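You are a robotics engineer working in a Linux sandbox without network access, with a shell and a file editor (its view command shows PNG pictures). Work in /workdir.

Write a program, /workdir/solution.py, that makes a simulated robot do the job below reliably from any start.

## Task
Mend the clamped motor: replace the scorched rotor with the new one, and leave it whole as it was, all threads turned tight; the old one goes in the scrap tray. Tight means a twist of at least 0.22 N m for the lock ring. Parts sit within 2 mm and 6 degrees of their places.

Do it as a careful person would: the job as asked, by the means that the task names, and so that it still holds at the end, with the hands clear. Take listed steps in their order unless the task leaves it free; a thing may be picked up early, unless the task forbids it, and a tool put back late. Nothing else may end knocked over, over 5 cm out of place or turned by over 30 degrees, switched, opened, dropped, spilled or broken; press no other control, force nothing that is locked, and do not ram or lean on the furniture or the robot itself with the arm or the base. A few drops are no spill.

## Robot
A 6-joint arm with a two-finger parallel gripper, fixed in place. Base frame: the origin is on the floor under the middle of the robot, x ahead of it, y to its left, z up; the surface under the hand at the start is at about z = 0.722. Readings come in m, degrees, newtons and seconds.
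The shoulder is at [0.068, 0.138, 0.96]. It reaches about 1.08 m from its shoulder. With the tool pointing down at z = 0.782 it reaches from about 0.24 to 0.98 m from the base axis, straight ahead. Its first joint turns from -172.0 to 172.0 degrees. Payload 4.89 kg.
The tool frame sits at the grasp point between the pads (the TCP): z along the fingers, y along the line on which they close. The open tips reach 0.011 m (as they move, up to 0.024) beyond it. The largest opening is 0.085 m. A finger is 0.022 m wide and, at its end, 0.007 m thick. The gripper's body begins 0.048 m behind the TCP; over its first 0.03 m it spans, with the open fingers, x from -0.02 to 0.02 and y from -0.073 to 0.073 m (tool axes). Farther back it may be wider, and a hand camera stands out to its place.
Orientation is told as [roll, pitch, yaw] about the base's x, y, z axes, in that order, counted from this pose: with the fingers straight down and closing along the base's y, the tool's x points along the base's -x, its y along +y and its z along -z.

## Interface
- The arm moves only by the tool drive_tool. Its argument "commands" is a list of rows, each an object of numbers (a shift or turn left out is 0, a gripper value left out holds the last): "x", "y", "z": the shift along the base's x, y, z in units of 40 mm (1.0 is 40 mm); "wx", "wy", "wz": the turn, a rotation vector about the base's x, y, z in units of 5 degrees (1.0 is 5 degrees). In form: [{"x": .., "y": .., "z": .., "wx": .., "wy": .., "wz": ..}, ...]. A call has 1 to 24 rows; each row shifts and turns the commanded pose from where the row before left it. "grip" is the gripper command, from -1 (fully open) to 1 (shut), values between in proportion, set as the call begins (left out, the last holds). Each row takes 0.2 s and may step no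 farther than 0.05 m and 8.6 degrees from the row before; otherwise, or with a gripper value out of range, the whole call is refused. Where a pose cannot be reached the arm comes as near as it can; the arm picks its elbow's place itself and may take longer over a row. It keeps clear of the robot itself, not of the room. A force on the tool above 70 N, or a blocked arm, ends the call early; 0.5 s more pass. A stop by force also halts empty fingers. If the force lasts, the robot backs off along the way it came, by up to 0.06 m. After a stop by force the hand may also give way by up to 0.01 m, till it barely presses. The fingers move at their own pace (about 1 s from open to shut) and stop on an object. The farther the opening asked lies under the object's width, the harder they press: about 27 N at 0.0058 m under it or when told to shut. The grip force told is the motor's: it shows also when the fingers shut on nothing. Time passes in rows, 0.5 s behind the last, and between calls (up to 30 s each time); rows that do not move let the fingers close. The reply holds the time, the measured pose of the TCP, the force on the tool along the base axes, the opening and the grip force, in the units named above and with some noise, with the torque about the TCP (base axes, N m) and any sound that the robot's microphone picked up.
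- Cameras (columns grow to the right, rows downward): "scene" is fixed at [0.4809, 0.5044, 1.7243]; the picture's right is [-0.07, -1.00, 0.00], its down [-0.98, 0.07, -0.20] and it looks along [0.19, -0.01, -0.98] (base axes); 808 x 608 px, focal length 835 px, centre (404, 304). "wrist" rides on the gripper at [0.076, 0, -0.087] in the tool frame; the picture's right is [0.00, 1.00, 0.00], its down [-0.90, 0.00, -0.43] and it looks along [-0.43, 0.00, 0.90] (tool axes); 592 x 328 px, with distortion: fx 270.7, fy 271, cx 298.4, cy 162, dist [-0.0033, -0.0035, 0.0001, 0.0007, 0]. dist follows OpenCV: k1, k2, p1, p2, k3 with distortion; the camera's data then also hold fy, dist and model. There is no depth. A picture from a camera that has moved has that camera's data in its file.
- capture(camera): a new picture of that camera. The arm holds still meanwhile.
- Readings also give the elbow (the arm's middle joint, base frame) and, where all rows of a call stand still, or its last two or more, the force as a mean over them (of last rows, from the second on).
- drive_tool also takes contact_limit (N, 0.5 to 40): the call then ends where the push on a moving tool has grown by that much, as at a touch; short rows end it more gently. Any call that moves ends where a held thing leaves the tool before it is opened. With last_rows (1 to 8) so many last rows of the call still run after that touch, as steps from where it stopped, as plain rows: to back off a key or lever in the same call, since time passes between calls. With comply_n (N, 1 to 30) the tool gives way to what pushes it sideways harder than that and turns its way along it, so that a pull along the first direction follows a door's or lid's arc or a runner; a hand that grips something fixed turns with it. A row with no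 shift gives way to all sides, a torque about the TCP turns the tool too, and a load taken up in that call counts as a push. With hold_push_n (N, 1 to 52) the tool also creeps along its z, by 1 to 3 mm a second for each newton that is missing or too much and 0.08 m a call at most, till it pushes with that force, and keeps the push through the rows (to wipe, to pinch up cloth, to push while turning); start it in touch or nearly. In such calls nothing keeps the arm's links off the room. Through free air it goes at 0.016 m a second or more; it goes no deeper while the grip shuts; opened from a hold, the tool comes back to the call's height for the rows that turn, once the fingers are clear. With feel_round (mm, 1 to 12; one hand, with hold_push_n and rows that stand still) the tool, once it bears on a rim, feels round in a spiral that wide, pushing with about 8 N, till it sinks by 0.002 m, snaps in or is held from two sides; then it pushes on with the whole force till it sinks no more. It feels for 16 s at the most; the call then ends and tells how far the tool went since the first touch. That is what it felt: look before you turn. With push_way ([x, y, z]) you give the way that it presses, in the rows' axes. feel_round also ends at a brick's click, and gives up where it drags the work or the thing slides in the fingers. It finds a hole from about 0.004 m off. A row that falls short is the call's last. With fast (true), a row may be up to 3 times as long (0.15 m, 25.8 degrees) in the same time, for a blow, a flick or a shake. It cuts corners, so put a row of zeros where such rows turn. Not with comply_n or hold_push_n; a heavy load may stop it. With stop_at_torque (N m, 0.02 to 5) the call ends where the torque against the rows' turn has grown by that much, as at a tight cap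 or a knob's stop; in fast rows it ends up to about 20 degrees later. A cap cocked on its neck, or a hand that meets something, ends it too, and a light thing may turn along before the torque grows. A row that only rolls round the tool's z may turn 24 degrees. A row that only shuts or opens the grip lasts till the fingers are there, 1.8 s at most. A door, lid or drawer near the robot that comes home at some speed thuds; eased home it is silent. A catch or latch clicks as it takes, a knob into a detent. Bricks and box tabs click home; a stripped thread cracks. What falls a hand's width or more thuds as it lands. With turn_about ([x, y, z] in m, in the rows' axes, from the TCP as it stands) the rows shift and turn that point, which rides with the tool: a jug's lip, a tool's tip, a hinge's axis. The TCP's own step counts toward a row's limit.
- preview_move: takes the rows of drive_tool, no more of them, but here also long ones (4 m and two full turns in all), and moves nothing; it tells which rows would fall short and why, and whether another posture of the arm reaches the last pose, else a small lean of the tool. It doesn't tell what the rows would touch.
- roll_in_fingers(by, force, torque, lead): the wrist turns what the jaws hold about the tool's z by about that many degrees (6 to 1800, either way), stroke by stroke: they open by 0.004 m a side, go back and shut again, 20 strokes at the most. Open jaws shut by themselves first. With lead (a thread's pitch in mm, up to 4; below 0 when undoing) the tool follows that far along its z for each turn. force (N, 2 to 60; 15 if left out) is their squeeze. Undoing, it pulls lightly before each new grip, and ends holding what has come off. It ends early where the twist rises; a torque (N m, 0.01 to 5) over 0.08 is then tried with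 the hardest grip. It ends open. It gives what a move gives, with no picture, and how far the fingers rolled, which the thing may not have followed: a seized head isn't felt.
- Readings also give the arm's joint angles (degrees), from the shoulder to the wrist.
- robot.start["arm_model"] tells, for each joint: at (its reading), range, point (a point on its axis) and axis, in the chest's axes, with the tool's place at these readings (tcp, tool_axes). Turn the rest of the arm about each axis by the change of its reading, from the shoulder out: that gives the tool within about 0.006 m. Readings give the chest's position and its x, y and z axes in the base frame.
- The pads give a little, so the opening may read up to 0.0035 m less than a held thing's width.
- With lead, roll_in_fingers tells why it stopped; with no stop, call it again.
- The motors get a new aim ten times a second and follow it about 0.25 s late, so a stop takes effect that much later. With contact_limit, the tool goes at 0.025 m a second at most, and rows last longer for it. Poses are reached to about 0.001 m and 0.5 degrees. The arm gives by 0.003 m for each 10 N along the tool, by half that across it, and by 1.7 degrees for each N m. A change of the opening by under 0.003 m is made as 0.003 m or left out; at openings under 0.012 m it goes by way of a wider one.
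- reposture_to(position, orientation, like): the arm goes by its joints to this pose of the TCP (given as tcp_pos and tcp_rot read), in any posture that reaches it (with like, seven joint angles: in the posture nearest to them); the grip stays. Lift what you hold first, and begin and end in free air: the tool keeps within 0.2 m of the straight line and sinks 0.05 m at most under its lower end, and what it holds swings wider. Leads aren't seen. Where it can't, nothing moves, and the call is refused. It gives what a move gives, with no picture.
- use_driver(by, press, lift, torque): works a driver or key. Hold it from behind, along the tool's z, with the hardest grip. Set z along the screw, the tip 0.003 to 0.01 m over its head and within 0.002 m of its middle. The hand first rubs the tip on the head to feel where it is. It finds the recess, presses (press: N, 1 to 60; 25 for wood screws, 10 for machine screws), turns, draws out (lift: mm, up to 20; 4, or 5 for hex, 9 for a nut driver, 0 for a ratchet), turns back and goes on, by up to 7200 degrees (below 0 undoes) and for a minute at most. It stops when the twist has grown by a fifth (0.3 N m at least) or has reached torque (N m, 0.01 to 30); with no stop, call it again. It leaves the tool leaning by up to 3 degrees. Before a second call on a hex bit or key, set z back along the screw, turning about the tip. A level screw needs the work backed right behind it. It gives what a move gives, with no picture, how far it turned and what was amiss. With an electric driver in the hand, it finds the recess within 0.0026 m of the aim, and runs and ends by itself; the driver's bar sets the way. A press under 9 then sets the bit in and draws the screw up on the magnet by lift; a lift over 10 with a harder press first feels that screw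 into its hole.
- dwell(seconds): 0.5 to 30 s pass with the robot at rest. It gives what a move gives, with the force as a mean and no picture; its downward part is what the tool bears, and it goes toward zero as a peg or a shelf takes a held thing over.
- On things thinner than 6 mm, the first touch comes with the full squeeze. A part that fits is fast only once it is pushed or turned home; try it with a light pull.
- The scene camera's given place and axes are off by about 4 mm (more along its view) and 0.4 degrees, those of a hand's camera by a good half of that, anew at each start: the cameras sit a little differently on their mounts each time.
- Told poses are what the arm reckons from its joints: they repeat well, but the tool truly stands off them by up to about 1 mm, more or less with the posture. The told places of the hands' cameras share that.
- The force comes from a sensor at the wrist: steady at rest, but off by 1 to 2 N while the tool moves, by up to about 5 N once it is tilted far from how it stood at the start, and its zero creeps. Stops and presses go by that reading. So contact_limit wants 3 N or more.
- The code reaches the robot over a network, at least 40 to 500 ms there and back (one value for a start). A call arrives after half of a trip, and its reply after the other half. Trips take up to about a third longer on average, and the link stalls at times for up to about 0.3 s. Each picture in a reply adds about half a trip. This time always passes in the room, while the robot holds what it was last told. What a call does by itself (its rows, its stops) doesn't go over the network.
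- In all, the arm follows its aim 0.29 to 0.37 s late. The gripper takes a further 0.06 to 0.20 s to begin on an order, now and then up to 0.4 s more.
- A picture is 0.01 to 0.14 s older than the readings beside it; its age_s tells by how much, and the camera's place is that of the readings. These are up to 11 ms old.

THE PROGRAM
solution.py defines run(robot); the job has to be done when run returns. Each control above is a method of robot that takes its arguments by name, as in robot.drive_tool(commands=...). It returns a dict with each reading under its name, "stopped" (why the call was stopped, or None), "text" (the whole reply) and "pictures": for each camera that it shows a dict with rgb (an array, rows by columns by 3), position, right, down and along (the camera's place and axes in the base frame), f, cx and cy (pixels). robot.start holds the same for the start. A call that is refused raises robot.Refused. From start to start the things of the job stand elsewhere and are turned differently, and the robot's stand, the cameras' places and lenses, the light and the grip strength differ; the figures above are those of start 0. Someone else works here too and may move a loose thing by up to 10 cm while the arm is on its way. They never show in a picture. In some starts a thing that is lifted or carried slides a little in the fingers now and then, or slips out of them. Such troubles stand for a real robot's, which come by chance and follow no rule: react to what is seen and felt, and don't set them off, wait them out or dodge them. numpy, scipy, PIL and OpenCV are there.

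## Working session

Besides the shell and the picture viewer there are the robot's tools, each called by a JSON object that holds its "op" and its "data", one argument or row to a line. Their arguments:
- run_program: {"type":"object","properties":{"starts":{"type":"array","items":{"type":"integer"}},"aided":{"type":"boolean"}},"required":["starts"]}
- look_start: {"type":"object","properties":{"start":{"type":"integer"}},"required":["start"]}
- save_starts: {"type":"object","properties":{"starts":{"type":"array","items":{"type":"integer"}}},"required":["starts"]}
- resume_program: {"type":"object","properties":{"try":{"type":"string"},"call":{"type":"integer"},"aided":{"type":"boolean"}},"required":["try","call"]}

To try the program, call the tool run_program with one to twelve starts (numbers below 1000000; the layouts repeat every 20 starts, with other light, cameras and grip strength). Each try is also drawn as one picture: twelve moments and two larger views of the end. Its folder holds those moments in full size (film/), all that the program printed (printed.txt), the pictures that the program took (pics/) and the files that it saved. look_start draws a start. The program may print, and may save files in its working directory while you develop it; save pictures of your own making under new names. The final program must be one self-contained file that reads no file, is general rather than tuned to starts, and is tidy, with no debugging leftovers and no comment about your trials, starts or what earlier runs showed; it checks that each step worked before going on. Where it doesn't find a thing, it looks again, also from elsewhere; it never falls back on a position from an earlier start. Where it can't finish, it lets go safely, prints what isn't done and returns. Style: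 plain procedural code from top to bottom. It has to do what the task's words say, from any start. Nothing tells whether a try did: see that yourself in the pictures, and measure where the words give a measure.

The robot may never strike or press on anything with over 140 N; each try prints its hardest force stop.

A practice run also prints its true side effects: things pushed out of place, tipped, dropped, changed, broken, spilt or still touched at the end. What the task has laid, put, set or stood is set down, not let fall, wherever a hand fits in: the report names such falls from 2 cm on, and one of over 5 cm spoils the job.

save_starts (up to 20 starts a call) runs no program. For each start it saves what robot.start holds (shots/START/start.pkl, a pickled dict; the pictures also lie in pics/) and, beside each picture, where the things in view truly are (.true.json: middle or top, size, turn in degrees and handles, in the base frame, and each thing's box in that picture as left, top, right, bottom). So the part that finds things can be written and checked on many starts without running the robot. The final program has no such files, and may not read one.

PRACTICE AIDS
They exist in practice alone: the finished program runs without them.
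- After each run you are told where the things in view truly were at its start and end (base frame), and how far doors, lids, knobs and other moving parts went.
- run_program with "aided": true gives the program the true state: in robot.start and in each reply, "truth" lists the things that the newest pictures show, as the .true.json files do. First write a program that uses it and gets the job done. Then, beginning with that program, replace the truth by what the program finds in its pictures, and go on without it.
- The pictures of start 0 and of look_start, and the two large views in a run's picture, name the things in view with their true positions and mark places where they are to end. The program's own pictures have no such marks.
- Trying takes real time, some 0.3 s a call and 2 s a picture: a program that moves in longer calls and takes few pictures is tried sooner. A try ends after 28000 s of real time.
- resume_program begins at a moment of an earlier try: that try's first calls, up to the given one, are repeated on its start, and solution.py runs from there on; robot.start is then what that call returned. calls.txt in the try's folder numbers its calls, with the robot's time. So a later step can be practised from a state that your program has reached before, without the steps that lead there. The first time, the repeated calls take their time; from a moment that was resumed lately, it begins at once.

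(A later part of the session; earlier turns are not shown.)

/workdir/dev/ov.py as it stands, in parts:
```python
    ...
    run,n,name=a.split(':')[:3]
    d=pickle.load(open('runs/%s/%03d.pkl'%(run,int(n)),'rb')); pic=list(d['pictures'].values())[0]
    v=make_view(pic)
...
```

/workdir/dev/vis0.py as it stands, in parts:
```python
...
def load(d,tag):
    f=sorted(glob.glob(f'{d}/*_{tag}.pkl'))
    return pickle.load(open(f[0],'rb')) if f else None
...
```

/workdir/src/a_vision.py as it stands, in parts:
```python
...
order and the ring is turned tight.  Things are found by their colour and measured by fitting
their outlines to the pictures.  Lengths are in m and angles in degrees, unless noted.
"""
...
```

{"op": "run_program", "data": {
  "starts": [0,2,3,4,5,6,7,8,9,22,28,32],
  "aided": true
}}

```text
start 0: the program ran to its end; ended at 1090 s after 596 calls; force stops 0; side effects: none; picture: runs/020_start0/film.png
truly, at the start (base frame, m): new rotor middle [0.765, 0.315, 0.778], turned -90.0 degrees; end bell middle [0.685, 0.45, 0.812], turned -90.0 degrees; lock ring middle [0.685, 0.45, 0.799], turned -90.0 degrees; scorched rotor middle [0.685, 0.45, 0.784], turned -90.0 degrees; scrap tray top [0.729, 0.626, 0.726], turned -105.0 degrees; small red bearing middle [0.63, 0.075, 0.726], turned -90.0 degrees; spur retainer middle [0.66, 0.133, 0.729], turned -90.0 degrees; small red bearing middle [0.63, 0.017, 0.726], turned -90.0 degrees; large blue bearing middle [0.69, 0.075, 0.726], turned -90.0 degrees; large blue bearing middle [0.69, 0.017, 0.726], turned -90.0 degrees; gearbox cover middle [0.77, 0.085, 0.737], turned -90.0 degrees
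truly, at the end (base frame, m): new rotor middle [0.765, 0.315, 0.778], turned -90.0 degrees; rotor spacer middle [0.572, 0.562, 0.726], turned -90.0 degrees; sensor ring middle [0.573, 0.338, 0.726], turned -89.0 degrees; end bell middle [0.573, 0.5, 0.734], turned -90.0 degrees; lock ring middle [0.572, 0.413, 0.729], turned -90.0 degrees; scorched rotor middle [0.473, 0.431, 0.732], turned 0.0 degrees; scrap tray top [0.729, 0.626, 0.726], turned -105.0 degrees; scrap tray middle [0.729, 0.626, 0.734], turned -105.0 degrees; spur retainer middle [0.66, 0.133, 0.729], turned -90.0 degrees
Trouble trying to lay the old rotor in the tray: the rotor could not be brought into the tray.
Trouble trying to lay the old rotor in the tray: the rotor could not be brought into the tray.
Trouble trying to lay the old rotor in the tray: the rotor could not be brought into the tray.
Trouble trying to lay the old rotor in the tray: the rotor could not be brought into the tray.
Trouble trying to lay the old rotor in the tray: the rotor could not be brought into the tray.
Trouble trying to lay the old rotor in the tray: the rotor could not be brought into the tray.
Trouble trying to lay the old rotor in the tray: the rotor could not be brought into the tray.
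Trouble trying to lay the old rotor in the tray: the rotor could not be brought into the tray.
Not done: lay the old rotor in the tray; put in the new rotor; put in the spacer; put in the sensor ring; put in the end bell; screw the lock ring tight.

start 2: the program ran to its end; ended at 499 s after 198 calls; force stops 0; side effects: none; picture: runs/020_start2/film.png
truly, at the start (base frame, m): new rotor middle [0.715, 0.115, 0.778], turned -90.0 degrees; end bell middle [0.635, 0.25, 0.812], turned -90.0 degrees; lock ring middle [0.635, 0.25, 0.799], turned -90.0 degrees; scorched rotor middle [0.635, 0.25, 0.784], turned -90.0 degrees; scrap tray top [0.68, 0.382, 0.726], turned -109.0 degrees
truly, at the end (base frame, m): new rotor middle [0.635, 0.25, 0.784], turned -90.0 degrees; end bell middle [0.635, 0.25, 0.812], turned -90.0 degrees; lock ring middle [0.635, 0.25, 0.799], turned -104.0 degrees; scorched rotor middle [0.677, 0.376, 0.736], turned 71.0 degrees; scrap tray top [0.68, 0.382, 0.726], turned -109.0 degrees; scrap tray middle [0.68, 0.382, 0.734], turned -109.0 degrees; motor leaflet middle [0.926, 0.216, 0.855], turned -91.0 degrees; spur retainer middle [0.61, -0.067, 0.729], turned -90.0 degrees; gearbox cover middle [0.72, -0.115, 0.737], turned -90.0 degrees; large blue bearing middle [0.64, -0.125, 0.726], turned -90.0 degrees
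The motor is mended.

start 3: the program ran to its end; ended at 979 s after 486 calls; force stops 0; side effects: none; picture: runs/020_start3/film.png
truly, at the start (base frame, m): new rotor middle [0.765, 0.215, 0.778], turned -90.0 degrees; end bell middle [0.685, 0.35, 0.812], turned -90.0 degrees; lock ring middle [0.685, 0.35, 0.799], turned -90.0 degrees; scorched rotor middle [0.685, 0.35, 0.784], turned -90.0 degrees; scrap tray top [0.737, 0.515, 0.726], turned -81.0 degrees; microfibre cloth middle [0.037, 0.823, 0.853], its own corners [[-0.056, 0.713, 0.853], [0.14, 0.728, 0.853], [0.126, 0.926, 0.856], [-0.07, 0.911, 0.853]], 100% lying open
truly, at the end (base frame, m): new rotor middle [0.765, 0.215, 0.778], turned -90.0 degrees; lock ring middle [0.572, 0.313, 0.729], turned -90.0 degrees; scorched rotor middle [0.477, 0.348, 0.732], turned 2.0 degrees; scrap tray top [0.737, 0.515, 0.726], turned -81.0 degrees; scrap tray middle [0.737, 0.515, 0.734], turned -81.0 degrees; spur retainer middle [0.66, 0.033, 0.729], turned -90.0 degrees
Trouble trying to take off the end bell: the end bell slipped.
Trouble trying to lay the old rotor in the tray: the rotor could not be brought into the tray.
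Trouble trying to lay the old rotor in the tray: the old rotor slipped.
Trouble trying to lay the old rotor in the tray: the rotor could not be brought into the tray.
Trouble trying to lay the old rotor in the tray: the rotor could not be brought into the tray.
Trouble trying to lay the old rotor in the tray: the rotor could not be brought into the tray.
Trouble trying to lay the old rotor in the tray: the rotor could not be brought into the tray.
Trouble trying to lay the old rotor in the tray: the rotor could not be brought into the tray.
Trouble trying to lay the old rotor in the tray: the old rotor slipped.
Not done: lay the old rotor in the tray; put in the new rotor; put in the spacer; put in the sensor ring; put in the end bell; screw the lock ring tight.

start 4: the program ran to its end; ended at 512 s after 212 calls; force stops 0; side effects: none; picture: runs/020_start4/film.png
truly, at the start (base frame, m): new rotor middle [0.765, 0.215, 0.778], turned -90.0 degrees; end bell middle [0.685, 0.35, 0.812], turned -90.0 degrees; lock ring middle [0.685, 0.35, 0.799], turned -90.0 degrees; scorched rotor middle [0.685, 0.35, 0.784], turned -90.0 degrees; scrap tray top [0.736, 0.538, 0.726], turned -115.0 degrees
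truly, at the end (base frame, m): new rotor middle [0.685, 0.35, 0.784], turned -90.0 degrees; end bell middle [0.685, 0.35, 0.812], turned -91.0 degrees; lock ring middle [0.685, 0.35, 0.799], turned -124.0 degrees; scorched rotor middle [0.738, 0.537, 0.736], turned 62.0 degrees; scrap tray top [0.736, 0.538, 0.726], turned -115.0 degrees; scrap tray middle [0.736, 0.538, 0.734], turned -115.0 degrees; motor leaflet middle [0.965, 0.416, 0.855], turned -82.0 degrees; spur retainer middle [0.66, 0.033, 0.729], turned -90.0 degrees; gearbox cover middle [0.77, -0.015, 0.737], turned -90.0 degrees; large blue bearing middle [0.69, -0.025, 0.726], turned -90.0 degrees; small red bearing middle [0.63, -0.025, 0.726], turned -90.0 degrees
Trouble trying to put in the end bell: the end bell has shifted in the fingers.
The motor is mended.

start 5: the program ran to its end; ended at 718 s after 323 calls; force stops 0; side effects: none; picture: runs/020_start5/film.png
truly, at the start (base frame, m): new rotor middle [0.815, 0.215, 0.778], turned -90.0 degrees; end bell middle [0.735, 0.35, 0.812], turned -90.0 degrees; lock ring middle [0.735, 0.35, 0.799], turned -90.0 degrees; scorched rotor middle [0.735, 0.35, 0.784], turned -90.0 degrees; scrap tray top [0.677, 0.473, 0.726], turned -80.0 degrees
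truly, at the end (base frame, m): new rotor middle [0.735, 0.35, 0.784], turned -15.0 degrees; end bell middle [0.735, 0.35, 0.812], turned -90.0 degrees; lock ring middle [0.735, 0.35, 0.799], turned 152.0 degrees; scorched rotor middle [0.677, 0.473, 0.736], turned 101.0 degrees; scrap tray top [0.679, 0.473, 0.726], turned -80.0 degrees; scrap tray middle [0.679, 0.473, 0.734], turned -80.0 degrees; motor leaflet middle [0.99, 0.384, 0.855], turned -88.0 degrees; spur retainer middle [0.71, 0.033, 0.729], turned -90.0 degrees; gearbox cover middle [0.82, -0.015, 0.737], turned -90.0 degrees; large blue bearing middle [0.74, -0.025, 0.726], turned -90.0 degrees; small red bearing middle [0.68, -0.025, 0.726], turned -90.0 degrees
Trouble trying to put in the new rotor: the new rotor does not go in.
The motor is mended.

start 6: the program ran to its end; ended at 511 s after 197 calls; force stops 0; side effects: none; picture: runs/020_start6/film.png
truly, at the start (base frame, m): new rotor middle [0.765, 0.215, 0.778], turned -90.0 degrees; end bell middle [0.685, 0.35, 0.812], turned -90.0 degrees; lock ring middle [0.685, 0.35, 0.799], turned -90.0 degrees; scrap tray top [0.746, 0.504, 0.726], turned -99.0 degrees; microfibre cloth middle [0.037, 0.823, 0.853], its own corners [[-0.056, 0.713, 0.853], [0.14, 0.728, 0.853], [0.126, 0.926, 0.856], [-0.07, 0.911, 0.853]], 100% lying open
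truly, at the end (base frame, m): new rotor middle [0.685, 0.35, 0.784], turned -90.0 degrees; end bell middle [0.685, 0.35, 0.812], turned -90.0 degrees; lock ring middle [0.685, 0.35, 0.799], turned -122.0 degrees; scorched rotor middle [0.745, 0.497, 0.736], turned 82.0 degrees; scrap tray top [0.746, 0.505, 0.726], turned -99.0 degrees; scrap tray middle [0.746, 0.505, 0.734], turned -99.0 degrees; motor leaflet middle [0.978, 0.254, 0.855], turned -81.0 degrees; spur retainer middle [0.66, 0.033, 0.729], turned -90.0 degrees; gearbox cover middle [0.77, -0.015, 0.737], turned -90.0 degrees; large blue bearing middle [0.69, -0.025, 0.726], turned -90.0 degrees; small red bearing middle [0.63, -0.025, 0.726], turned -90.0 degrees
Trouble trying to lay the old rotor in the tray: the old rotor was not seen in the tray.
The motor is mended.

start 7: the program ran to its end; ended at 1050 s after 532 calls; force stops 0; side effects: none; picture: runs/020_start7/film.png
truly, at the start (base frame, m): new rotor middle [0.715, 0.265, 0.778], turned -90.0 degrees; end bell middle [0.635, 0.4, 0.812], turned -90.0 degrees; lock ring middle [0.635, 0.4, 0.799], turned -90.0 degrees; scorched rotor middle [0.635, 0.4, 0.784], turned -90.0 degrees; scrap tray top [0.676, 0.575, 0.726], turned -93.0 degrees; spur retainer middle [0.61, 0.083, 0.729], turned -90.0 degrees; small red bearing middle [0.58, 0.025, 0.726], turned -90.0 degrees; large blue bearing middle [0.64, 0.025, 0.726], turned -90.0 degrees; gearbox cover middle [0.72, 0.035, 0.737], turned -90.0 degrees; small red bearing middle [0.58, -0.033, 0.726], turned -90.0 degrees; large blue bearing middle [0.64, -0.033, 0.726], turned -90.0 degrees
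truly, at the end (base frame, m): new rotor middle [0.715, 0.265, 0.778], turned -90.0 degrees; rotor spacer middle [0.473, 0.4, 0.726], turned -90.0 degrees; sensor ring middle [0.523, 0.287, 0.726], turned -90.0 degrees; end bell middle [0.523, 0.45, 0.734], turned -90.0 degrees; lock ring middle [0.524, 0.363, 0.729], turned -90.0 degrees; scorched rotor middle [0.485, 0.523, 0.732], turned 0.0 degrees; scrap tray top [0.676, 0.575, 0.726], turned -93.0 degrees; scrap tray middle [0.676, 0.575, 0.734], turned -93.0 degrees
Trouble trying to lay the old rotor in the tray: the rotor could not be brought into the tray.
Trouble trying to lay the old rotor in the tray: the rotor could not be brought into the tray.
Trouble trying to lay the old rotor in the tray: the rotor could not be brought into the tray.
Trouble trying to lay the old rotor in the tray: the rotor could not be brought into the tray.
Trouble trying to lay the old rotor in the tray: the rotor could not be brought into the tray.
Trouble trying to lay the old rotor in the tray: the rotor could not be brought into the tray.
Trouble trying to lay the old rotor in the tray: the rotor could not be brought into the tray.
Trouble trying to lay the old rotor in the tray: the rotor could not be brought into the tray.
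Not done: lay the old rotor in the tray; put in the new rotor; put in the spacer; put in the sensor ring; put in the end bell; screw the lock ring tight.

start 8: the program ran to its end; ended at 895 s after 496 calls; force stops 0; side effects: none; picture: runs/020_start8/film.png
truly, at the start (base frame, m): new rotor middle [0.715, 0.265, 0.778], turned -90.0 degrees; end bell middle [0.635, 0.4, 0.812], turned -90.0 degrees; lock ring middle [0.635, 0.4, 0.799], turned -90.0 degrees; scorched rotor middle [0.635, 0.4, 0.784], turned -90.0 degrees; scrap tray top [0.699, 0.522, 0.726], turned -114.0 degrees
truly, at the end (base frame, m): new rotor middle [0.715, 0.265, 0.778], turned -90.0 degrees; sensor ring middle [0.51, 0.286, 0.726], turned -90.0 degrees; end bell middle [0.523, 0.449, 0.734], turned -90.0 degrees; lock ring middle [0.523, 0.362, 0.729], turned -90.0 degrees; scorched rotor middle [0.421, 0.362, 0.732], turned 0.0 degrees; scrap tray top [0.699, 0.522, 0.726], turned -114.0 degrees; scrap tray middle [0.699, 0.522, 0.734], turned -114.0 degrees; spur retainer middle [0.61, 0.083, 0.729], turned -90.0 degrees
Trouble trying to lay the old rotor in the tray: the rotor could not be brought into the tray.
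Trouble trying to lay the old rotor in the tray: the rotor could not be brought into the tray.
Trouble trying to lay the old rotor in the tray: the rotor could not be brought into the tray.
Trouble trying to lay the old rotor in the tray: the rotor could not be brought into the tray.
Trouble trying to lay the old rotor in the tray: the rotor could not be brought into the tray.
Trouble trying to lay the old rotor in the tray: the rotor could not be brought into the tray.
Trouble trying to lay the old rotor in the tray: the rotor could not be brought into the tray.
Trouble trying to lay the old rotor in the tray: the old rotor slipped.
Not done: lay the old rotor in the tray; put in the new rotor; put in the spacer; put in the sensor ring; put in the end bell; screw the lock ring tight.

start 9: the program ran to its end; ended at 522 s after 226 calls; force stops 0; side effects: none; picture: runs/020_start9/film.png
truly, at the start (base frame, m): new rotor middle [0.815, 0.165, 0.778], turned -90.0 degrees; end bell middle [0.735, 0.3, 0.812], turned -90.0 degrees; lock ring middle [0.735, 0.3, 0.799], turned -90.0 degrees; scrap tray top [0.898, 0.194, 0.726], turned -180.0 degrees
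truly, at the end (base frame, m): new rotor middle [0.735, 0.3, 0.784], turned -90.0 degrees; end bell middle [0.735, 0.3, 0.812], turned -91.0 degrees; lock ring middle [0.735, 0.3, 0.799], turned -179.0 degrees; scorched rotor middle [0.898, 0.195, 0.736], turned 179.0 degrees; scrap tray top [0.899, 0.194, 0.726], turned -180.0 degrees; scrap tray middle [0.899, 0.194, 0.734], turned -180.0 degrees; motor leaflet middle [1.061, 0.29, 0.855], turned -92.0 degrees; spur retainer middle [0.71, -0.017, 0.729], turned -90.0 degrees; gearbox cover middle [0.82, -0.065, 0.737], turned -90.0 degrees; large blue bearing middle [0.74, -0.075, 0.726], turned -90.0 degrees
Trouble trying to put in the spacer: the spacer has shifted in the fingers.
The motor is mended.

start 22: the program ran to its end; ended at 480 s after 184 calls; force stops 0; side effects: none; picture: runs/020_start22/film.png
truly, at the start (base frame, m): new rotor middle [0.715, 0.115, 0.778], turned -90.0 degrees; end bell middle [0.635, 0.25, 0.812], turned -90.0 degrees; lock ring middle [0.635, 0.25, 0.799], turned -90.0 degrees; scorched rotor middle [0.635, 0.25, 0.784], turned -90.0 degrees; scrap tray top [0.68, 0.382, 0.726], turned -109.0 degrees; spur retainer middle [0.61, -0.067, 0.729], turned -90.0 degrees; small red bearing middle [0.58, -0.125, 0.726], turned -90.0 degrees; large blue bearing middle [0.64, -0.125, 0.726], turned -90.0 degrees; gearbox cover middle [0.72, -0.115, 0.737], turned -90.0 degrees; scrap tray middle [0.68, 0.382, 0.734], turned -109.0 degrees; small red bearing middle [0.58, -0.183, 0.726], turned -90.0 degrees; large blue bearing middle [0.64, -0.183, 0.726], turned -90.0 degrees
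truly, at the end (base frame, m): new rotor middle [0.635, 0.25, 0.784], turned -90.0 degrees; end bell middle [0.635, 0.25, 0.812], turned -90.0 degrees; lock ring middle [0.635, 0.25, 0.799], turned -104.0 degrees; scorched rotor middle [0.677, 0.374, 0.736], turned 70.0 degrees; scrap tray top [0.68, 0.381, 0.726], turned -108.0 degrees; scrap tray middle [0.68, 0.381, 0.734], turned -108.0 degrees; motor leaflet middle [0.926, 0.216, 0.855], turned -91.0 degrees; spur retainer middle [0.61, -0.067, 0.729], turned -90.0 degrees; gearbox cover middle [0.72, -0.115, 0.737], turned -90.0 degrees; large blue bearing middle [0.64, -0.125, 0.726], turned -90.0 degrees; small red bearing middle [0.58, -0.125, 0.726], turned -90.0 degrees
The motor is mended.

start 28: the program ran to its end; ended at 968 s after 504 calls; force stops 0; side effects: none; picture: runs/020_start28/film.png
truly, at the start (base frame, m): new rotor middle [0.715, 0.265, 0.778], turned -90.0 degrees; end bell middle [0.635, 0.4, 0.812], turned -90.0 degrees; lock ring middle [0.635, 0.4, 0.799], turned -90.0 degrees; scorched rotor middle [0.635, 0.4, 0.784], turned -90.0 degrees; scrap tray top [0.699, 0.522, 0.726], turned -114.0 degrees; spur retainer middle [0.61, 0.083, 0.729], turned -90.0 degrees; small red bearing middle [0.58, 0.025, 0.726], turned -90.0 degrees; large blue bearing middle [0.64, 0.025, 0.726], turned -90.0 degrees; small red bearing middle [0.58, -0.033, 0.726], turned -90.0 degrees; gearbox cover middle [0.72, 0.035, 0.737], turned -90.0 degrees; large blue bearing middle [0.64, -0.033, 0.726], turned -90.0 degrees
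truly, at the end (base frame, m): new rotor middle [0.715, 0.265, 0.778], turned -90.0 degrees; rotor spacer middle [0.473, 0.4, 0.726], turned -90.0 degrees; sensor ring middle [0.523, 0.287, 0.726], turned -75.0 degrees; end bell middle [0.522, 0.45, 0.734], turned -90.0 degrees; lock ring middle [0.522, 0.362, 0.729], turned -89.0 degrees; scorched rotor middle [0.485, 0.53, 0.732], turned 0.0 degrees; scrap tray top [0.699, 0.522, 0.726], turned -114.0 degrees; scrap tray middle [0.699, 0.522, 0.734], turned -114.0 degrees
Trouble trying to lay the old rotor in the tray: the old rotor slipped.
Trouble trying to lay the old rotor in the tray: the rotor could not be brought into the tray.
Trouble trying to lay the old rotor in the tray: the rotor could not be brought into the tray.
Trouble trying to lay the old rotor in the tray: the rotor could not be brought into the tray.
Trouble trying to lay the old rotor in the tray: the rotor could not be brought into the tray.
Trouble trying to lay the old rotor in the tray: the rotor could not be brought into the tray.
Trouble trying to lay the old rotor in the tray: the rotor could not be brought into the tray.
Trouble trying to lay the old rotor in the tray: the rotor could not be brought into the tray.
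Not done: lay the old rotor in the tray; put in the new rotor; put in the spacer; put in the sensor ring; put in the end bell; screw the lock ring tight.

start 32: the program ran to its end; ended at 596 s after 254 calls; force stops 0; side effects: none; picture: runs/020_start32/film.png
truly, at the start (base frame, m): new rotor middle [0.765, 0.265, 0.778], turned -90.0 degrees; end bell middle [0.685, 0.4, 0.812], turned -90.0 degrees; lock ring middle [0.685, 0.4, 0.799], turned -90.0 degrees; scrap tray top [0.698, 0.59, 0.726], turned -66.0 degrees; small red bearing middle [0.63, -0.033, 0.726], turned -90.0 degrees; small red bearing middle [0.63, 0.025, 0.726], turned -90.0 degrees; spur retainer middle [0.66, 0.083, 0.729], turned -90.0 degrees; large blue bearing middle [0.69, -0.033, 0.726], turned -90.0 degrees; large blue bearing middle [0.69, 0.025, 0.726], turned -90.0 degrees; gearbox cover middle [0.77, 0.035, 0.737], turned -90.0 degrees
truly, at the end (base frame, m): new rotor middle [0.765, 0.265, 0.778], turned -90.0 degrees; rotor spacer middle [0.573, 0.512, 0.726], turned -90.0 degrees; sensor ring middle [0.573, 0.287, 0.726], turned -90.0 degrees; end bell middle [0.573, 0.449, 0.734], turned -90.0 degrees; lock ring middle [0.577, 0.361, 0.729], turned -95.0 degrees; scorched rotor middle [0.532, 0.384, 0.732], turned 14.0 degrees; scrap tray top [0.698, 0.59, 0.726], turned -66.0 degrees; scrap tray middle [0.698, 0.59, 0.734], turned -66.0 degrees; spur retainer middle [0.66, 0.083, 0.729], turned -90.0 degrees; small red bearing middle [0.63, 0.025, 0.726], turned -90.0 degrees; motor leaflet middle [0.953, 0.394, 0.855], turned -92.0 degrees
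Trouble trying to lay the old rotor in the tray: the rotor could not be brought into the tray.
Trouble trying to lay the old rotor in the tray: the rotor could not be brought into the tray.
Trouble trying to lay the old rotor in the tray: the old rotor slipped.
Trouble trying to lay the old rotor in the tray: the fingers met something on the way to the old rotor.
Trouble trying to lay the old rotor in the tray: the fingers met something on the way to the old rotor.
Trouble trying to lay the old rotor in the tray: the fingers met something on the way to the old rotor.
Trouble trying to lay the old rotor in the tray: the fingers met something on the way to the old rotor.
Trouble trying to lay the old rotor in the tray: the fingers met something on the way to the old rotor.
Not done: lay the old rotor in the tray; put in the new rotor; put in the spacer; put in the sensor ring; put in the end bell; screw the lock ring tight.
```

```bash
cd /workdir && for s in 0 2 3 4 5 6 7 8 9 22 28 32; do echo "== $s"; grep -E "FIT (tray_seen|scrap)" runs/020_start$s/log.txt | head -4 | cut -c1-150; done; grep -n -B1 "FIT tray_seen" runs/020_start{0,3,7,8}/log.txt | grep PIC | awk 'NR%32==1' | head; grep -m1 -B1 "FIT tray_seen" runs/020_start{0,3,7,8,28,32}/log.txt | grep PIC
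```

```text
== 0
    FIT tray_seen tray edge 1.28 col 0.54 [0.7277, 0.6264, 0.734] tilt 0.0 err [-1.3, 0.4, 0.0] ttilt 0
    FIT tray_seen tray edge 1.28 col 0.53 [0.7276, 0.6262, 0.734] tilt 0.0 err [-1.4, 0.2, 0.0] ttilt 0
    FIT tray_seen tray edge 1.31 col 0.54 [0.7279, 0.6264, 0.734] tilt 0.0 err [-1.1, 0.4, 0.0] ttilt 0
    FIT tray_seen tray edge 1.30 col 0.55 [0.7282, 0.6263, 0.734] tilt 0.0 err [-0.8, 0.3, 0.0] ttilt 0
== 2
    FIT tray_seen tray edge 1.20 col 0.54 [0.6782, 0.382, 0.734] tilt 0.0 err [-1.8, -0.0, 0.0] ttilt 0
    FIT tray_seen tray edge 1.22 col 0.57 [0.6784, 0.3817, 0.734] tilt 0.0 err [-1.6, -0.3, 0.0] ttilt 0
    FIT tray_seen tray edge 1.51 col 0.72 [0.6784, 0.3817, 0.734] tilt 0.0 err [-1.6, -0.3, 0.0] ttilt 0
    FIT scrap old rotor edge 1.26 col 0.55 [0.6571, 0.3826, 0.736] tilt 90.0 err [-1.5, 0.3, 0.0] ttilt 90
== 3
    FIT tray_seen tray edge 1.20 col 0.50 [0.7361, 0.5143, 0.734] tilt 0.0 err [-0.9, -0.7, 0.0] ttilt 0
    FIT tray_seen tray edge 1.19 col 0.51 [0.736, 0.5147, 0.734] tilt 0.0 err [-1.0, -0.3, 0.0] ttilt 0
    FIT tray_seen tray edge 1.26 col 0.52 [0.736, 0.5152, 0.734] tilt 0.0 err [-1.0, 0.2, 0.0] ttilt 0
    FIT tray_seen tray edge 1.30 col 0.53 [0.7364, 0.5146, 0.734] tilt 0.0 err [-0.6, -0.4, 0.0] ttilt 0
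== 4
    FIT tray_seen tray edge 1.25 col 0.56 [0.7351, 0.5381, 0.734] tilt 0.0 err [-0.9, 0.1, 0.0] ttilt 0
    FIT tray_seen tray edge 1.49 col 0.71 [0.7352, 0.5382, 0.734] tilt 0.0 err [-0.8, 0.2, 0.0] ttilt 0
    FIT scrap old rotor edge 1.46 col 0.61 [0.7205, 0.5465, 0.736] tilt 90.0 err [-0.3, 0.4, 0.0] ttilt 90
== 5
    FIT tray_seen tray edge 1.12 col 0.62 [0.6767, 0.4725, 0.734] tilt 0.0 err [-0.3, -0.5, 0.0] ttilt 0
    FIT tray_seen tray edge 1.24 col 0.72 [0.6782, 0.4731, 0.734] tilt 0.0 err [-0.8, 0.1, 0.0] ttilt 0
    FIT scrap old rotor edge 1.25 col 0.60 [0.6578, 0.4692, 0.736] tilt 90.0 err [0.0, -0.2, 0.0] ttilt 90
== 6
    FIT tray_seen tray edge 1.24 col 0.57 [0.745, 0.504, 0.734] tilt 0.0 err [-1.0, -0.0, 0.0] ttilt 0
    FIT tray_seen tray edge 1.50 col 0.72 [0.7459, 0.5045, 0.734] tilt 0.0 err [-0.1, 0.5, 0.0] ttilt 0
    FIT scrap old rotor edge 1.34 col 0.50 [0.7253, 0.5005, 0.736] tilt 90.0 err [-0.4, 1.0, 0.0] ttilt 90
== 7
    FIT tray_seen tray edge 1.28 col 0.50 [0.6768, 0.5736, 0.734] tilt 0.0 err [0.8, -1.4, 0.0] ttilt 0
    FIT tray_seen tray edge 1.36 col 0.50 [0.6764, 0.5734, 0.734] tilt 0.0 err [0.4, -1.6, 0.0] ttilt 0
    FIT tray_seen tray edge 1.34 col 0.50 [0.6764, 0.5743, 0.734] tilt 0.0 err [0.4, -0.7, 0.0] ttilt 0
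    FIT tray_seen tray edge 1.36 col 0.50 [0.6759, 0.5742, 0.734] tilt 0.0 err [-0.1, -0.8, 0.0] ttilt 0
== 8
    FIT tray_seen tray edge 1.20 col 0.49 [0.6994, 0.5208, 0.734] tilt 0.0 err [0.4, -1.2, 0.0] ttilt 0
    FIT tray_seen tray edge 1.26 col 0.50 [0.6991, 0.5204, 0.734] tilt 0.0 err [0.1, -1.6, 0.0] ttilt 0
    FIT tray_seen tray edge 1.36 col 0.48 [0.6996, 0.5209, 0.734] tilt 0.0 err [0.6, -1.1, 0.0] ttilt 0
    FIT tray_seen tray edge 1.25 col 0.49 [0.6975, 0.5217, 0.734] tilt 0.0 err [-1.5, -0.3, 0.0] ttilt 0
== 9
    FIT tray_seen tray edge 1.12 col 0.54 [0.8989, 0.1939, 0.734] tilt 0.0 err [0.9, -0.1, 0.0] ttilt 0
    FIT tray_seen tray edge 1.13 col 0.52 [0.8988, 0.193, 0.734] tilt 0.0 err [0.8, -1.0, 0.0] ttilt 0
    FIT tray_seen tray edge 1.13 col 0.54 [0.8985, 0.1936, 0.734] tilt 0.0 err [0.5, -0.4, 0.0] ttilt 0
    FIT tray_seen tray edge 1.37 col 0.56 [0.8987, 0.1935, 0.734] tilt 0.0 err [0.7, -0.5, 0.0] ttilt 0
== 22
    FIT tray_seen tray edge 1.23 col 0.58 [0.6802, 0.381, 0.734] tilt 0.0 err [0.2, -1.0, 0.0] ttilt 0
    FIT tray_seen tray edge 1.48 col 0.71 [0.678, 0.3816, 0.734] tilt 0.0 err [-2.0, -0.4, 0.0] ttilt 0
    FIT scrap old rotor edge 1.28 col 0.57 [0.6582, 0.3807, 0.736] tilt 90.0 err [-0.5, -0.3, 0.0] ttilt 90
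== 28
    FIT tray_seen tray edge 1.01 col 0.39 [0.6988, 0.5199, 0.734] tilt 0.0 err [-0.2, -2.1, 0.0] ttilt 0
    FIT tray_seen tray edge 0.99 col 0.39 [0.6985, 0.5194, 0.734] tilt 0.0 err [-0.5, -2.6, 0.0] ttilt 0
    FIT tray_seen tray edge 1.01 col 0.38 [0.6989, 0.5203, 0.734] tilt 0.0 err [-0.1, -1.7, 0.0] ttilt 0
    FIT tray_seen tray edge 1.03 col 0.38 [0.6965, 0.5176, 0.734] tilt 0.0 err [-2.5, -4.4, 0.0] ttilt 0
== 32
    FIT tray_seen tray edge 1.24 col 0.52 [0.6982, 0.5887, 0.734] tilt 0.0 err [0.2, -1.3, 0.0] ttilt 0
    FIT tray_seen tray edge 1.24 col 0.52 [0.6984, 0.5887, 0.734] tilt 0.0 err [0.4, -1.3, 0.0] ttilt 0
    FIT tray_seen tray edge 1.24 col 0.52 [0.6984, 0.5888, 0.734] tilt 0.0 err [0.4, -1.2, 0.0] ttilt 0
    FIT tray_seen tray edge 1.20 col 0.54 [0.6977, 0.5891, 0.734] tilt 0.0 err [-0.3, -0.9, 0.0] ttilt 0
runs/020_start0/log.txt-120-  PIC 24 wrist scrap/tray_seen/look
runs/020_start3/log.txt-144-  PIC 32 wrist scrap/tray_seen/look
runs/020_start7/log.txt-234-  PIC 56 wrist scrap/tray_seen/look
runs/020_start8/log.txt-234-  PIC 56 wrist scrap/tray_seen/look
runs/020_start0/log.txt-  PIC 24 wrist scrap/tray_seen/look
runs/020_start3/log.txt-  PIC 32 wrist scrap/tray_seen/look
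runs/020_start7/log.txt-  PIC 24 wrist scrap/tray_seen/look
runs/020_start8/log.txt-  PIC 24 wrist scrap/tray_seen/look
runs/020_start28/log.txt-  PIC 30 wrist scrap/tray_seen/look
runs/020_start32/log.txt-  PIC 24 wrist scrap/tray_seen/look
```

```bash
cd /workdir && cat > dev/sheet.py <<'E'
# sheet of raw pictures: python3 dev/sheet.py out.png cols run:n ...
import sys,pickle,numpy as np,cv2
ims=[]
for a in sys.argv[3:]:
    run,n=a.split(':')[:2]
    d=pickle.load(open('runs/%s/%03d.pkl'%(run,int(n)),'rb')); pic=list(d['pictures'].values())[0]
    im=np.ascontiguousarray(pic['rgb'][...,::-1])
    if im.shape[0]!=328:
        im=cv2.resize(im[60:508],(592,328),interpolation=cv2.INTER_AREA)
    cv2.putText(im,a+' '+'/'.join(d['stack'][-3:-1]),(4,14),0,.45,(255,0,0),1); ims.append(im)
c=int(sys.argv[2])
while len(ims)%c: ims.append(0*ims[0])
cv2.imwrite(sys.argv[1],np.vstack([np.hstack(ims[i:i+c]) for i in range(0,len(ims),c)]))
E
python3 dev/sheet.py /tmp/o.png 2 020_start0:24 020_start7:24 020_start28:30 020_start4:24 020_start4:25 020_start4:26
```

```text
(no output)
```

View /tmp/o.png

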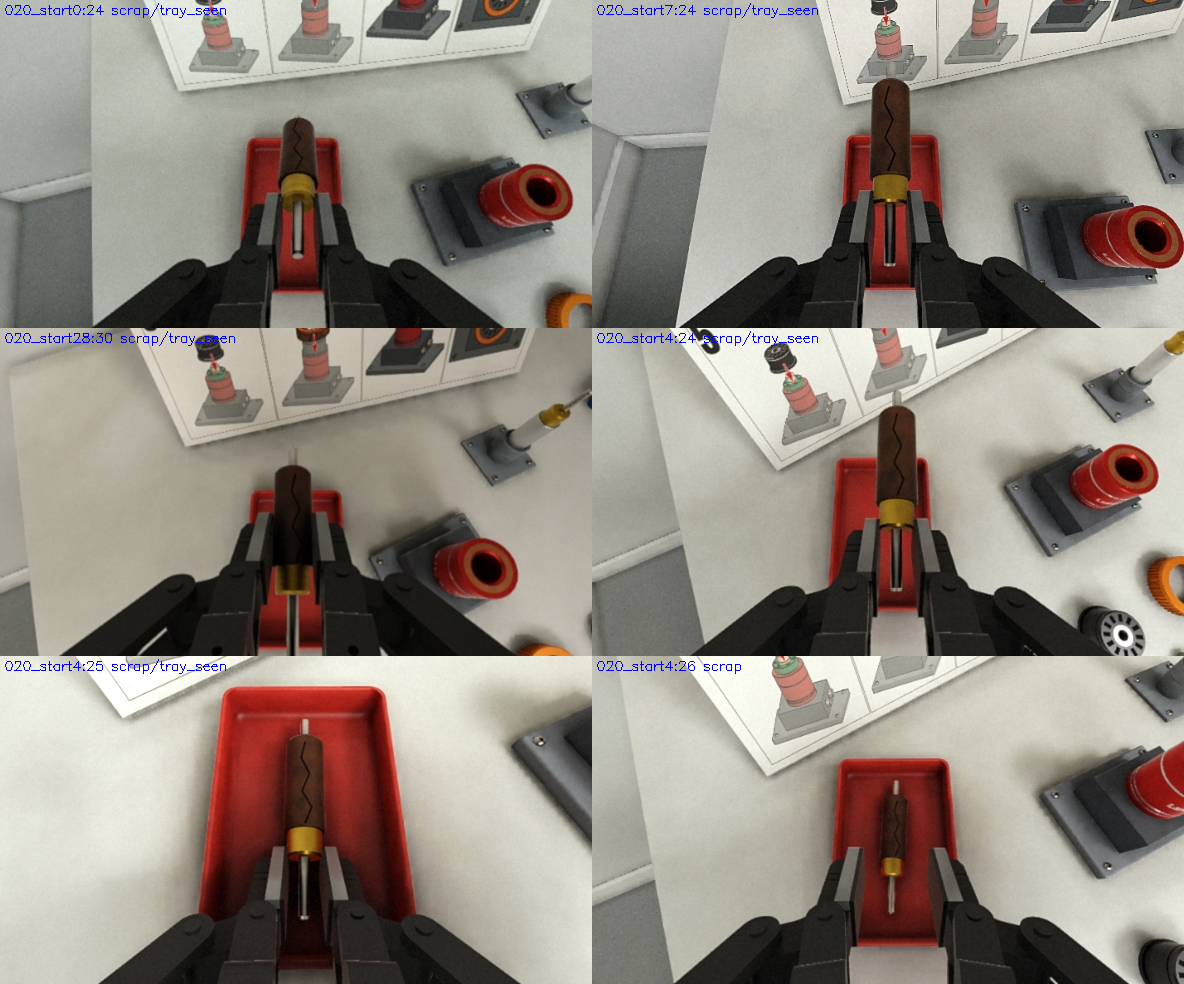

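```bash
cd /workdir && cat > dev/around.sh <<'E'
#!/bin/sh
# around.sh run pattern before after [nth]
n=$(grep -n "$2" runs/$1/log.txt | sed -n "${5:-1}p" | cut -d: -f1)
sed -n "$((n-$3)),$((n+$4))p" runs/$1/log.txt | sed 's/take_off/TO/; s/stopped in row [0-9]*: the force on the tool changed.*/TOUCH/; s/, /,/g' | cut -c1-190
E
chmod +x dev/around.sh; dev/around.sh 020_start4 "PRINT Trouble" 12 22; echo; dev/around.sh 020_start9 "PRINT Trouble" 12 6
```

```text
  PIC 42 wrist put_on/locate/confirm/look
    FIT confirm end bell edge 2.43 col 0.70 [0.5728,0.3994,0.734] tilt 0.0 err [-0.2,-0.6,0.0] ttilt 0
167 put_on/fetch/pick/feel_to/move t=361 [0.5725,0.3995,0.7519] [0.4,0.0,0.0] F [0.7,0.2,-0.5] gap 0.0508  
168 put_on/fetch/pick/set_gap t=362 [0.5725,0.3995,0.7519] [0.4,0.0,0.0] F [0.6,0.4,-0.1] gap 0.0372  
  PIC 43 wrist put_on/fetch/pick/take_hold/held_offset/look
    FIT held_offset end bell edge 2.23 col 0.90 [0.5732,0.3995,0.734] tilt 0.7 err [0.2,-0.5,0.0] ttilt 0
    RES held_offset () [-0.0004,-0.5722]
170 put_on/fetch/pick/lift/rise/move t=364 [0.5726,0.3997,0.7714] [0.4,0.0,0.0] F [0.5,0.2,-1.1] gap 0.0372  
171 put_on/insert/travel/move t=367 [0.6856,0.3496,0.875] [0.4,0.0,-0.1] F [0.6,0.5,0.0] gap 0.0372  
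  PIC 44 wrist put_on/insert/check_hold/held_offset/look
    FIT held_offset end bell edge 1.74 col 0.87 [0.6779,0.3493,0.8571] tilt 5.5 err [-8.1,-0.7,8.1] ttilt 2
    RES held_offset () [0.008,5.4849]
PRINT Trouble trying to put in the end bell: the end bell has shifted in the fingers.
174 let_go/set_down/travel/move t=370 [0.5721,0.4002,0.7818] [0.4,0.0,0.0] F [0.6,0.1,-0.2] gap 0.0372  
175 let_go/set_down/feel_to/move t=372 [0.5721,0.4001,0.7608] [0.4,0.0,0.0] F [0.7,0.8,0.7] gap 0.0372 TOUCH
176 let_go/set_down/release/set_gap t=373 [0.5721,0.4001,0.7608] [0.4,0.0,0.0] F [0.5,1.0,0.4] gap 0.0512  
177 let_go/set_down/release/rise/move t=375 [0.5722,0.4,0.7963] [-0.1,0.1,0.0] F [0.4,0.6,-0.6] gap 0.0512  
178 let_go/rise/move t=377 [0.572,0.4001,0.8875] [-0.1,0.1,0.0] F [-0.1,0.5,-0.5] gap 0.0512  
180 put_on/locate/confirm/travel/move t=378 [0.5727,0.4001,0.7863] [-0.2,0.1,0.0] F [0.7,0.7,0.0] gap 0.0512  
  PIC 45 wrist put_on/locate/confirm/look
    FIT confirm end bell edge 2.44 col 0.70 [0.5726,0.3999,0.734] tilt 0.0 err [0.6,-0.1,0.0] ttilt 0
182 put_on/fetch/pick/feel_to/move t=382 [0.5727,0.4002,0.7521] [-0.1,0.1,0.0] F [0.1,0.8,0.1] gap 0.0512  
183 put_on/fetch/pick/set_gap t=383 [0.5727,0.4002,0.7521] [-0.1,0.1,0.0] F [-0.2,0.9,0.2] gap 0.0372  
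  PIC 46 wrist put_on/fetch/pick/take_hold/held_offset/look
    FIT held_offset end bell edge 2.24 col 0.90 [0.5724,0.4002,0.734] tilt 0.1 err [0.4,0.2,-0.0] ttilt 0
    RES held_offset () [0.0002,-0.2095]
185 put_on/fetch/pick/lift/rise/move t=385 [0.5723,0.4,0.7719] [-0.1,0.1,0.0] F [0.7,0.7,-1.2] gap 0.0372  
186 put_on/insert/travel/move t=387 [0.6853,0.3494,0.8742] [-0.2,-0.2,0.0] F [0.2,0.6,-0.2] gap 0.0372  
  PIC 47 wrist put_on/insert/check_hold/held_offset/look
    FIT held_offset end bell edge 2.22 col 0.89 [0.6855,0.3492,0.8561] tilt 2.4 err [0.5,0.2,0.1] ttilt 0
    RES held_offset () [-0.0002,-2.1609]
188 put_on/insert/move t=389 [0.6851,0.3496,0.8743] [-0.2,-0.2,0.0] F [0.3,1.0,-0.3] gap 0.0372  
189 put_on/insert/feel_to/move t=393 [0.6852,0.3495,0.8304] [-0.2,-0.2,0.0] F [0.5,0.7,0.2] gap 0.0372 TOUCH
190 put_on/release/set_gap t=394 [0.6852,0.3495,0.8304] [-0.2,-0.2,0.0] F [0.4,0.6,0.3] gap 0.0512  
191 put_on/release/rise/move t=395 [0.6844,0.3499,0.8655] [-0.2,-0.2,0.0] F [0.4,0.6,-0.4] gap 0.0512  

  PIC 45 wrist put_on/locate/confirm/look
    FIT confirm spacer edge 1.70 col 1.00 [0.5732,0.3006,0.726] tilt 0.0 err [0.2,0.6,0.0] ttilt 0
149 put_on/fetch/pick/feel_to/move t=325 [0.5737,0.3002,0.7483] [-0.1,0.2,0.0] F [0.0,-0.3,0.2] gap 0.03  
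150 put_on/fetch/pick/set_gap t=327 [0.5737,0.3002,0.7484] [-0.1,0.2,0.0] F [0.4,-0.4,0.5] gap 0.014  
  PIC 46 wrist put_on/fetch/pick/take_hold/held_offset/look
    FIT held_offset spacer edge 1.40 col 0.84 [0.5733,0.3,0.726] tilt 4.2 err [0.3,0.0,0.0] ttilt 0
    RES held_offset () [-0.0001,-4.3977]
152 put_on/fetch/pick/lift/rise/move t=328 [0.5734,0.3001,0.7684] [-0.1,0.2,0.0] F [0.3,-0.1,-0.4] gap 0.014  
153 put_on/insert/travel/move t=331 [0.7364,0.3001,0.8709] [-0.1,0.2,0.0] F [-0.1,-0.2,0.0] gap 0.014  
  PIC 47 wrist put_on/insert/check_hold/held_offset/look
    FIT held_offset spacer edge 1.38 col 0.69 [0.7354,0.3004,0.8485] tilt 10.2 err [0.4,0.4,0.5] ttilt 0
    RES held_offset () [0.0006,9.9726]
PRINT Trouble trying to put in the spacer: the spacer has shifted in the fingers.
156 let_go/set_down/travel/move t=334 [0.5734,0.3002,0.7784] [-0.1,0.2,0.0] F [-0.2,0.1,0.2] gap 0.014  
157 let_go/set_down/feel_to/move t=337 [0.5738,0.3002,0.7481] [-0.1,0.2,0.0] F [0.0,-0.2,0.6] gap 0.014 TOUCH
158 let_go/set_down/release/set_gap t=338 [0.5738,0.3002,0.7481] [-0.1,0.2,0.0] F [0.0,-0.4,0.0] gap 0.0281  
159 let_go/set_down/release/rise/move t=340 [0.5732,0.3001,0.7839] [-0.1,0.2,0.0] F [0.0,0.1,-0.7] gap 0.0281  
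160 let_go/rise/move t=342 [0.5732,0.3001,0.8872] [0.0,0.2,0.0] F [-0.4,0.0,-0.5] gap 0.0281  
162 put_on/locate/confirm/travel/move t=343 [0.5726,0.3002,0.7831] [-0.1,0.3,0.0] F [0.4,-0.2,0.1] gap 0.0281  
```

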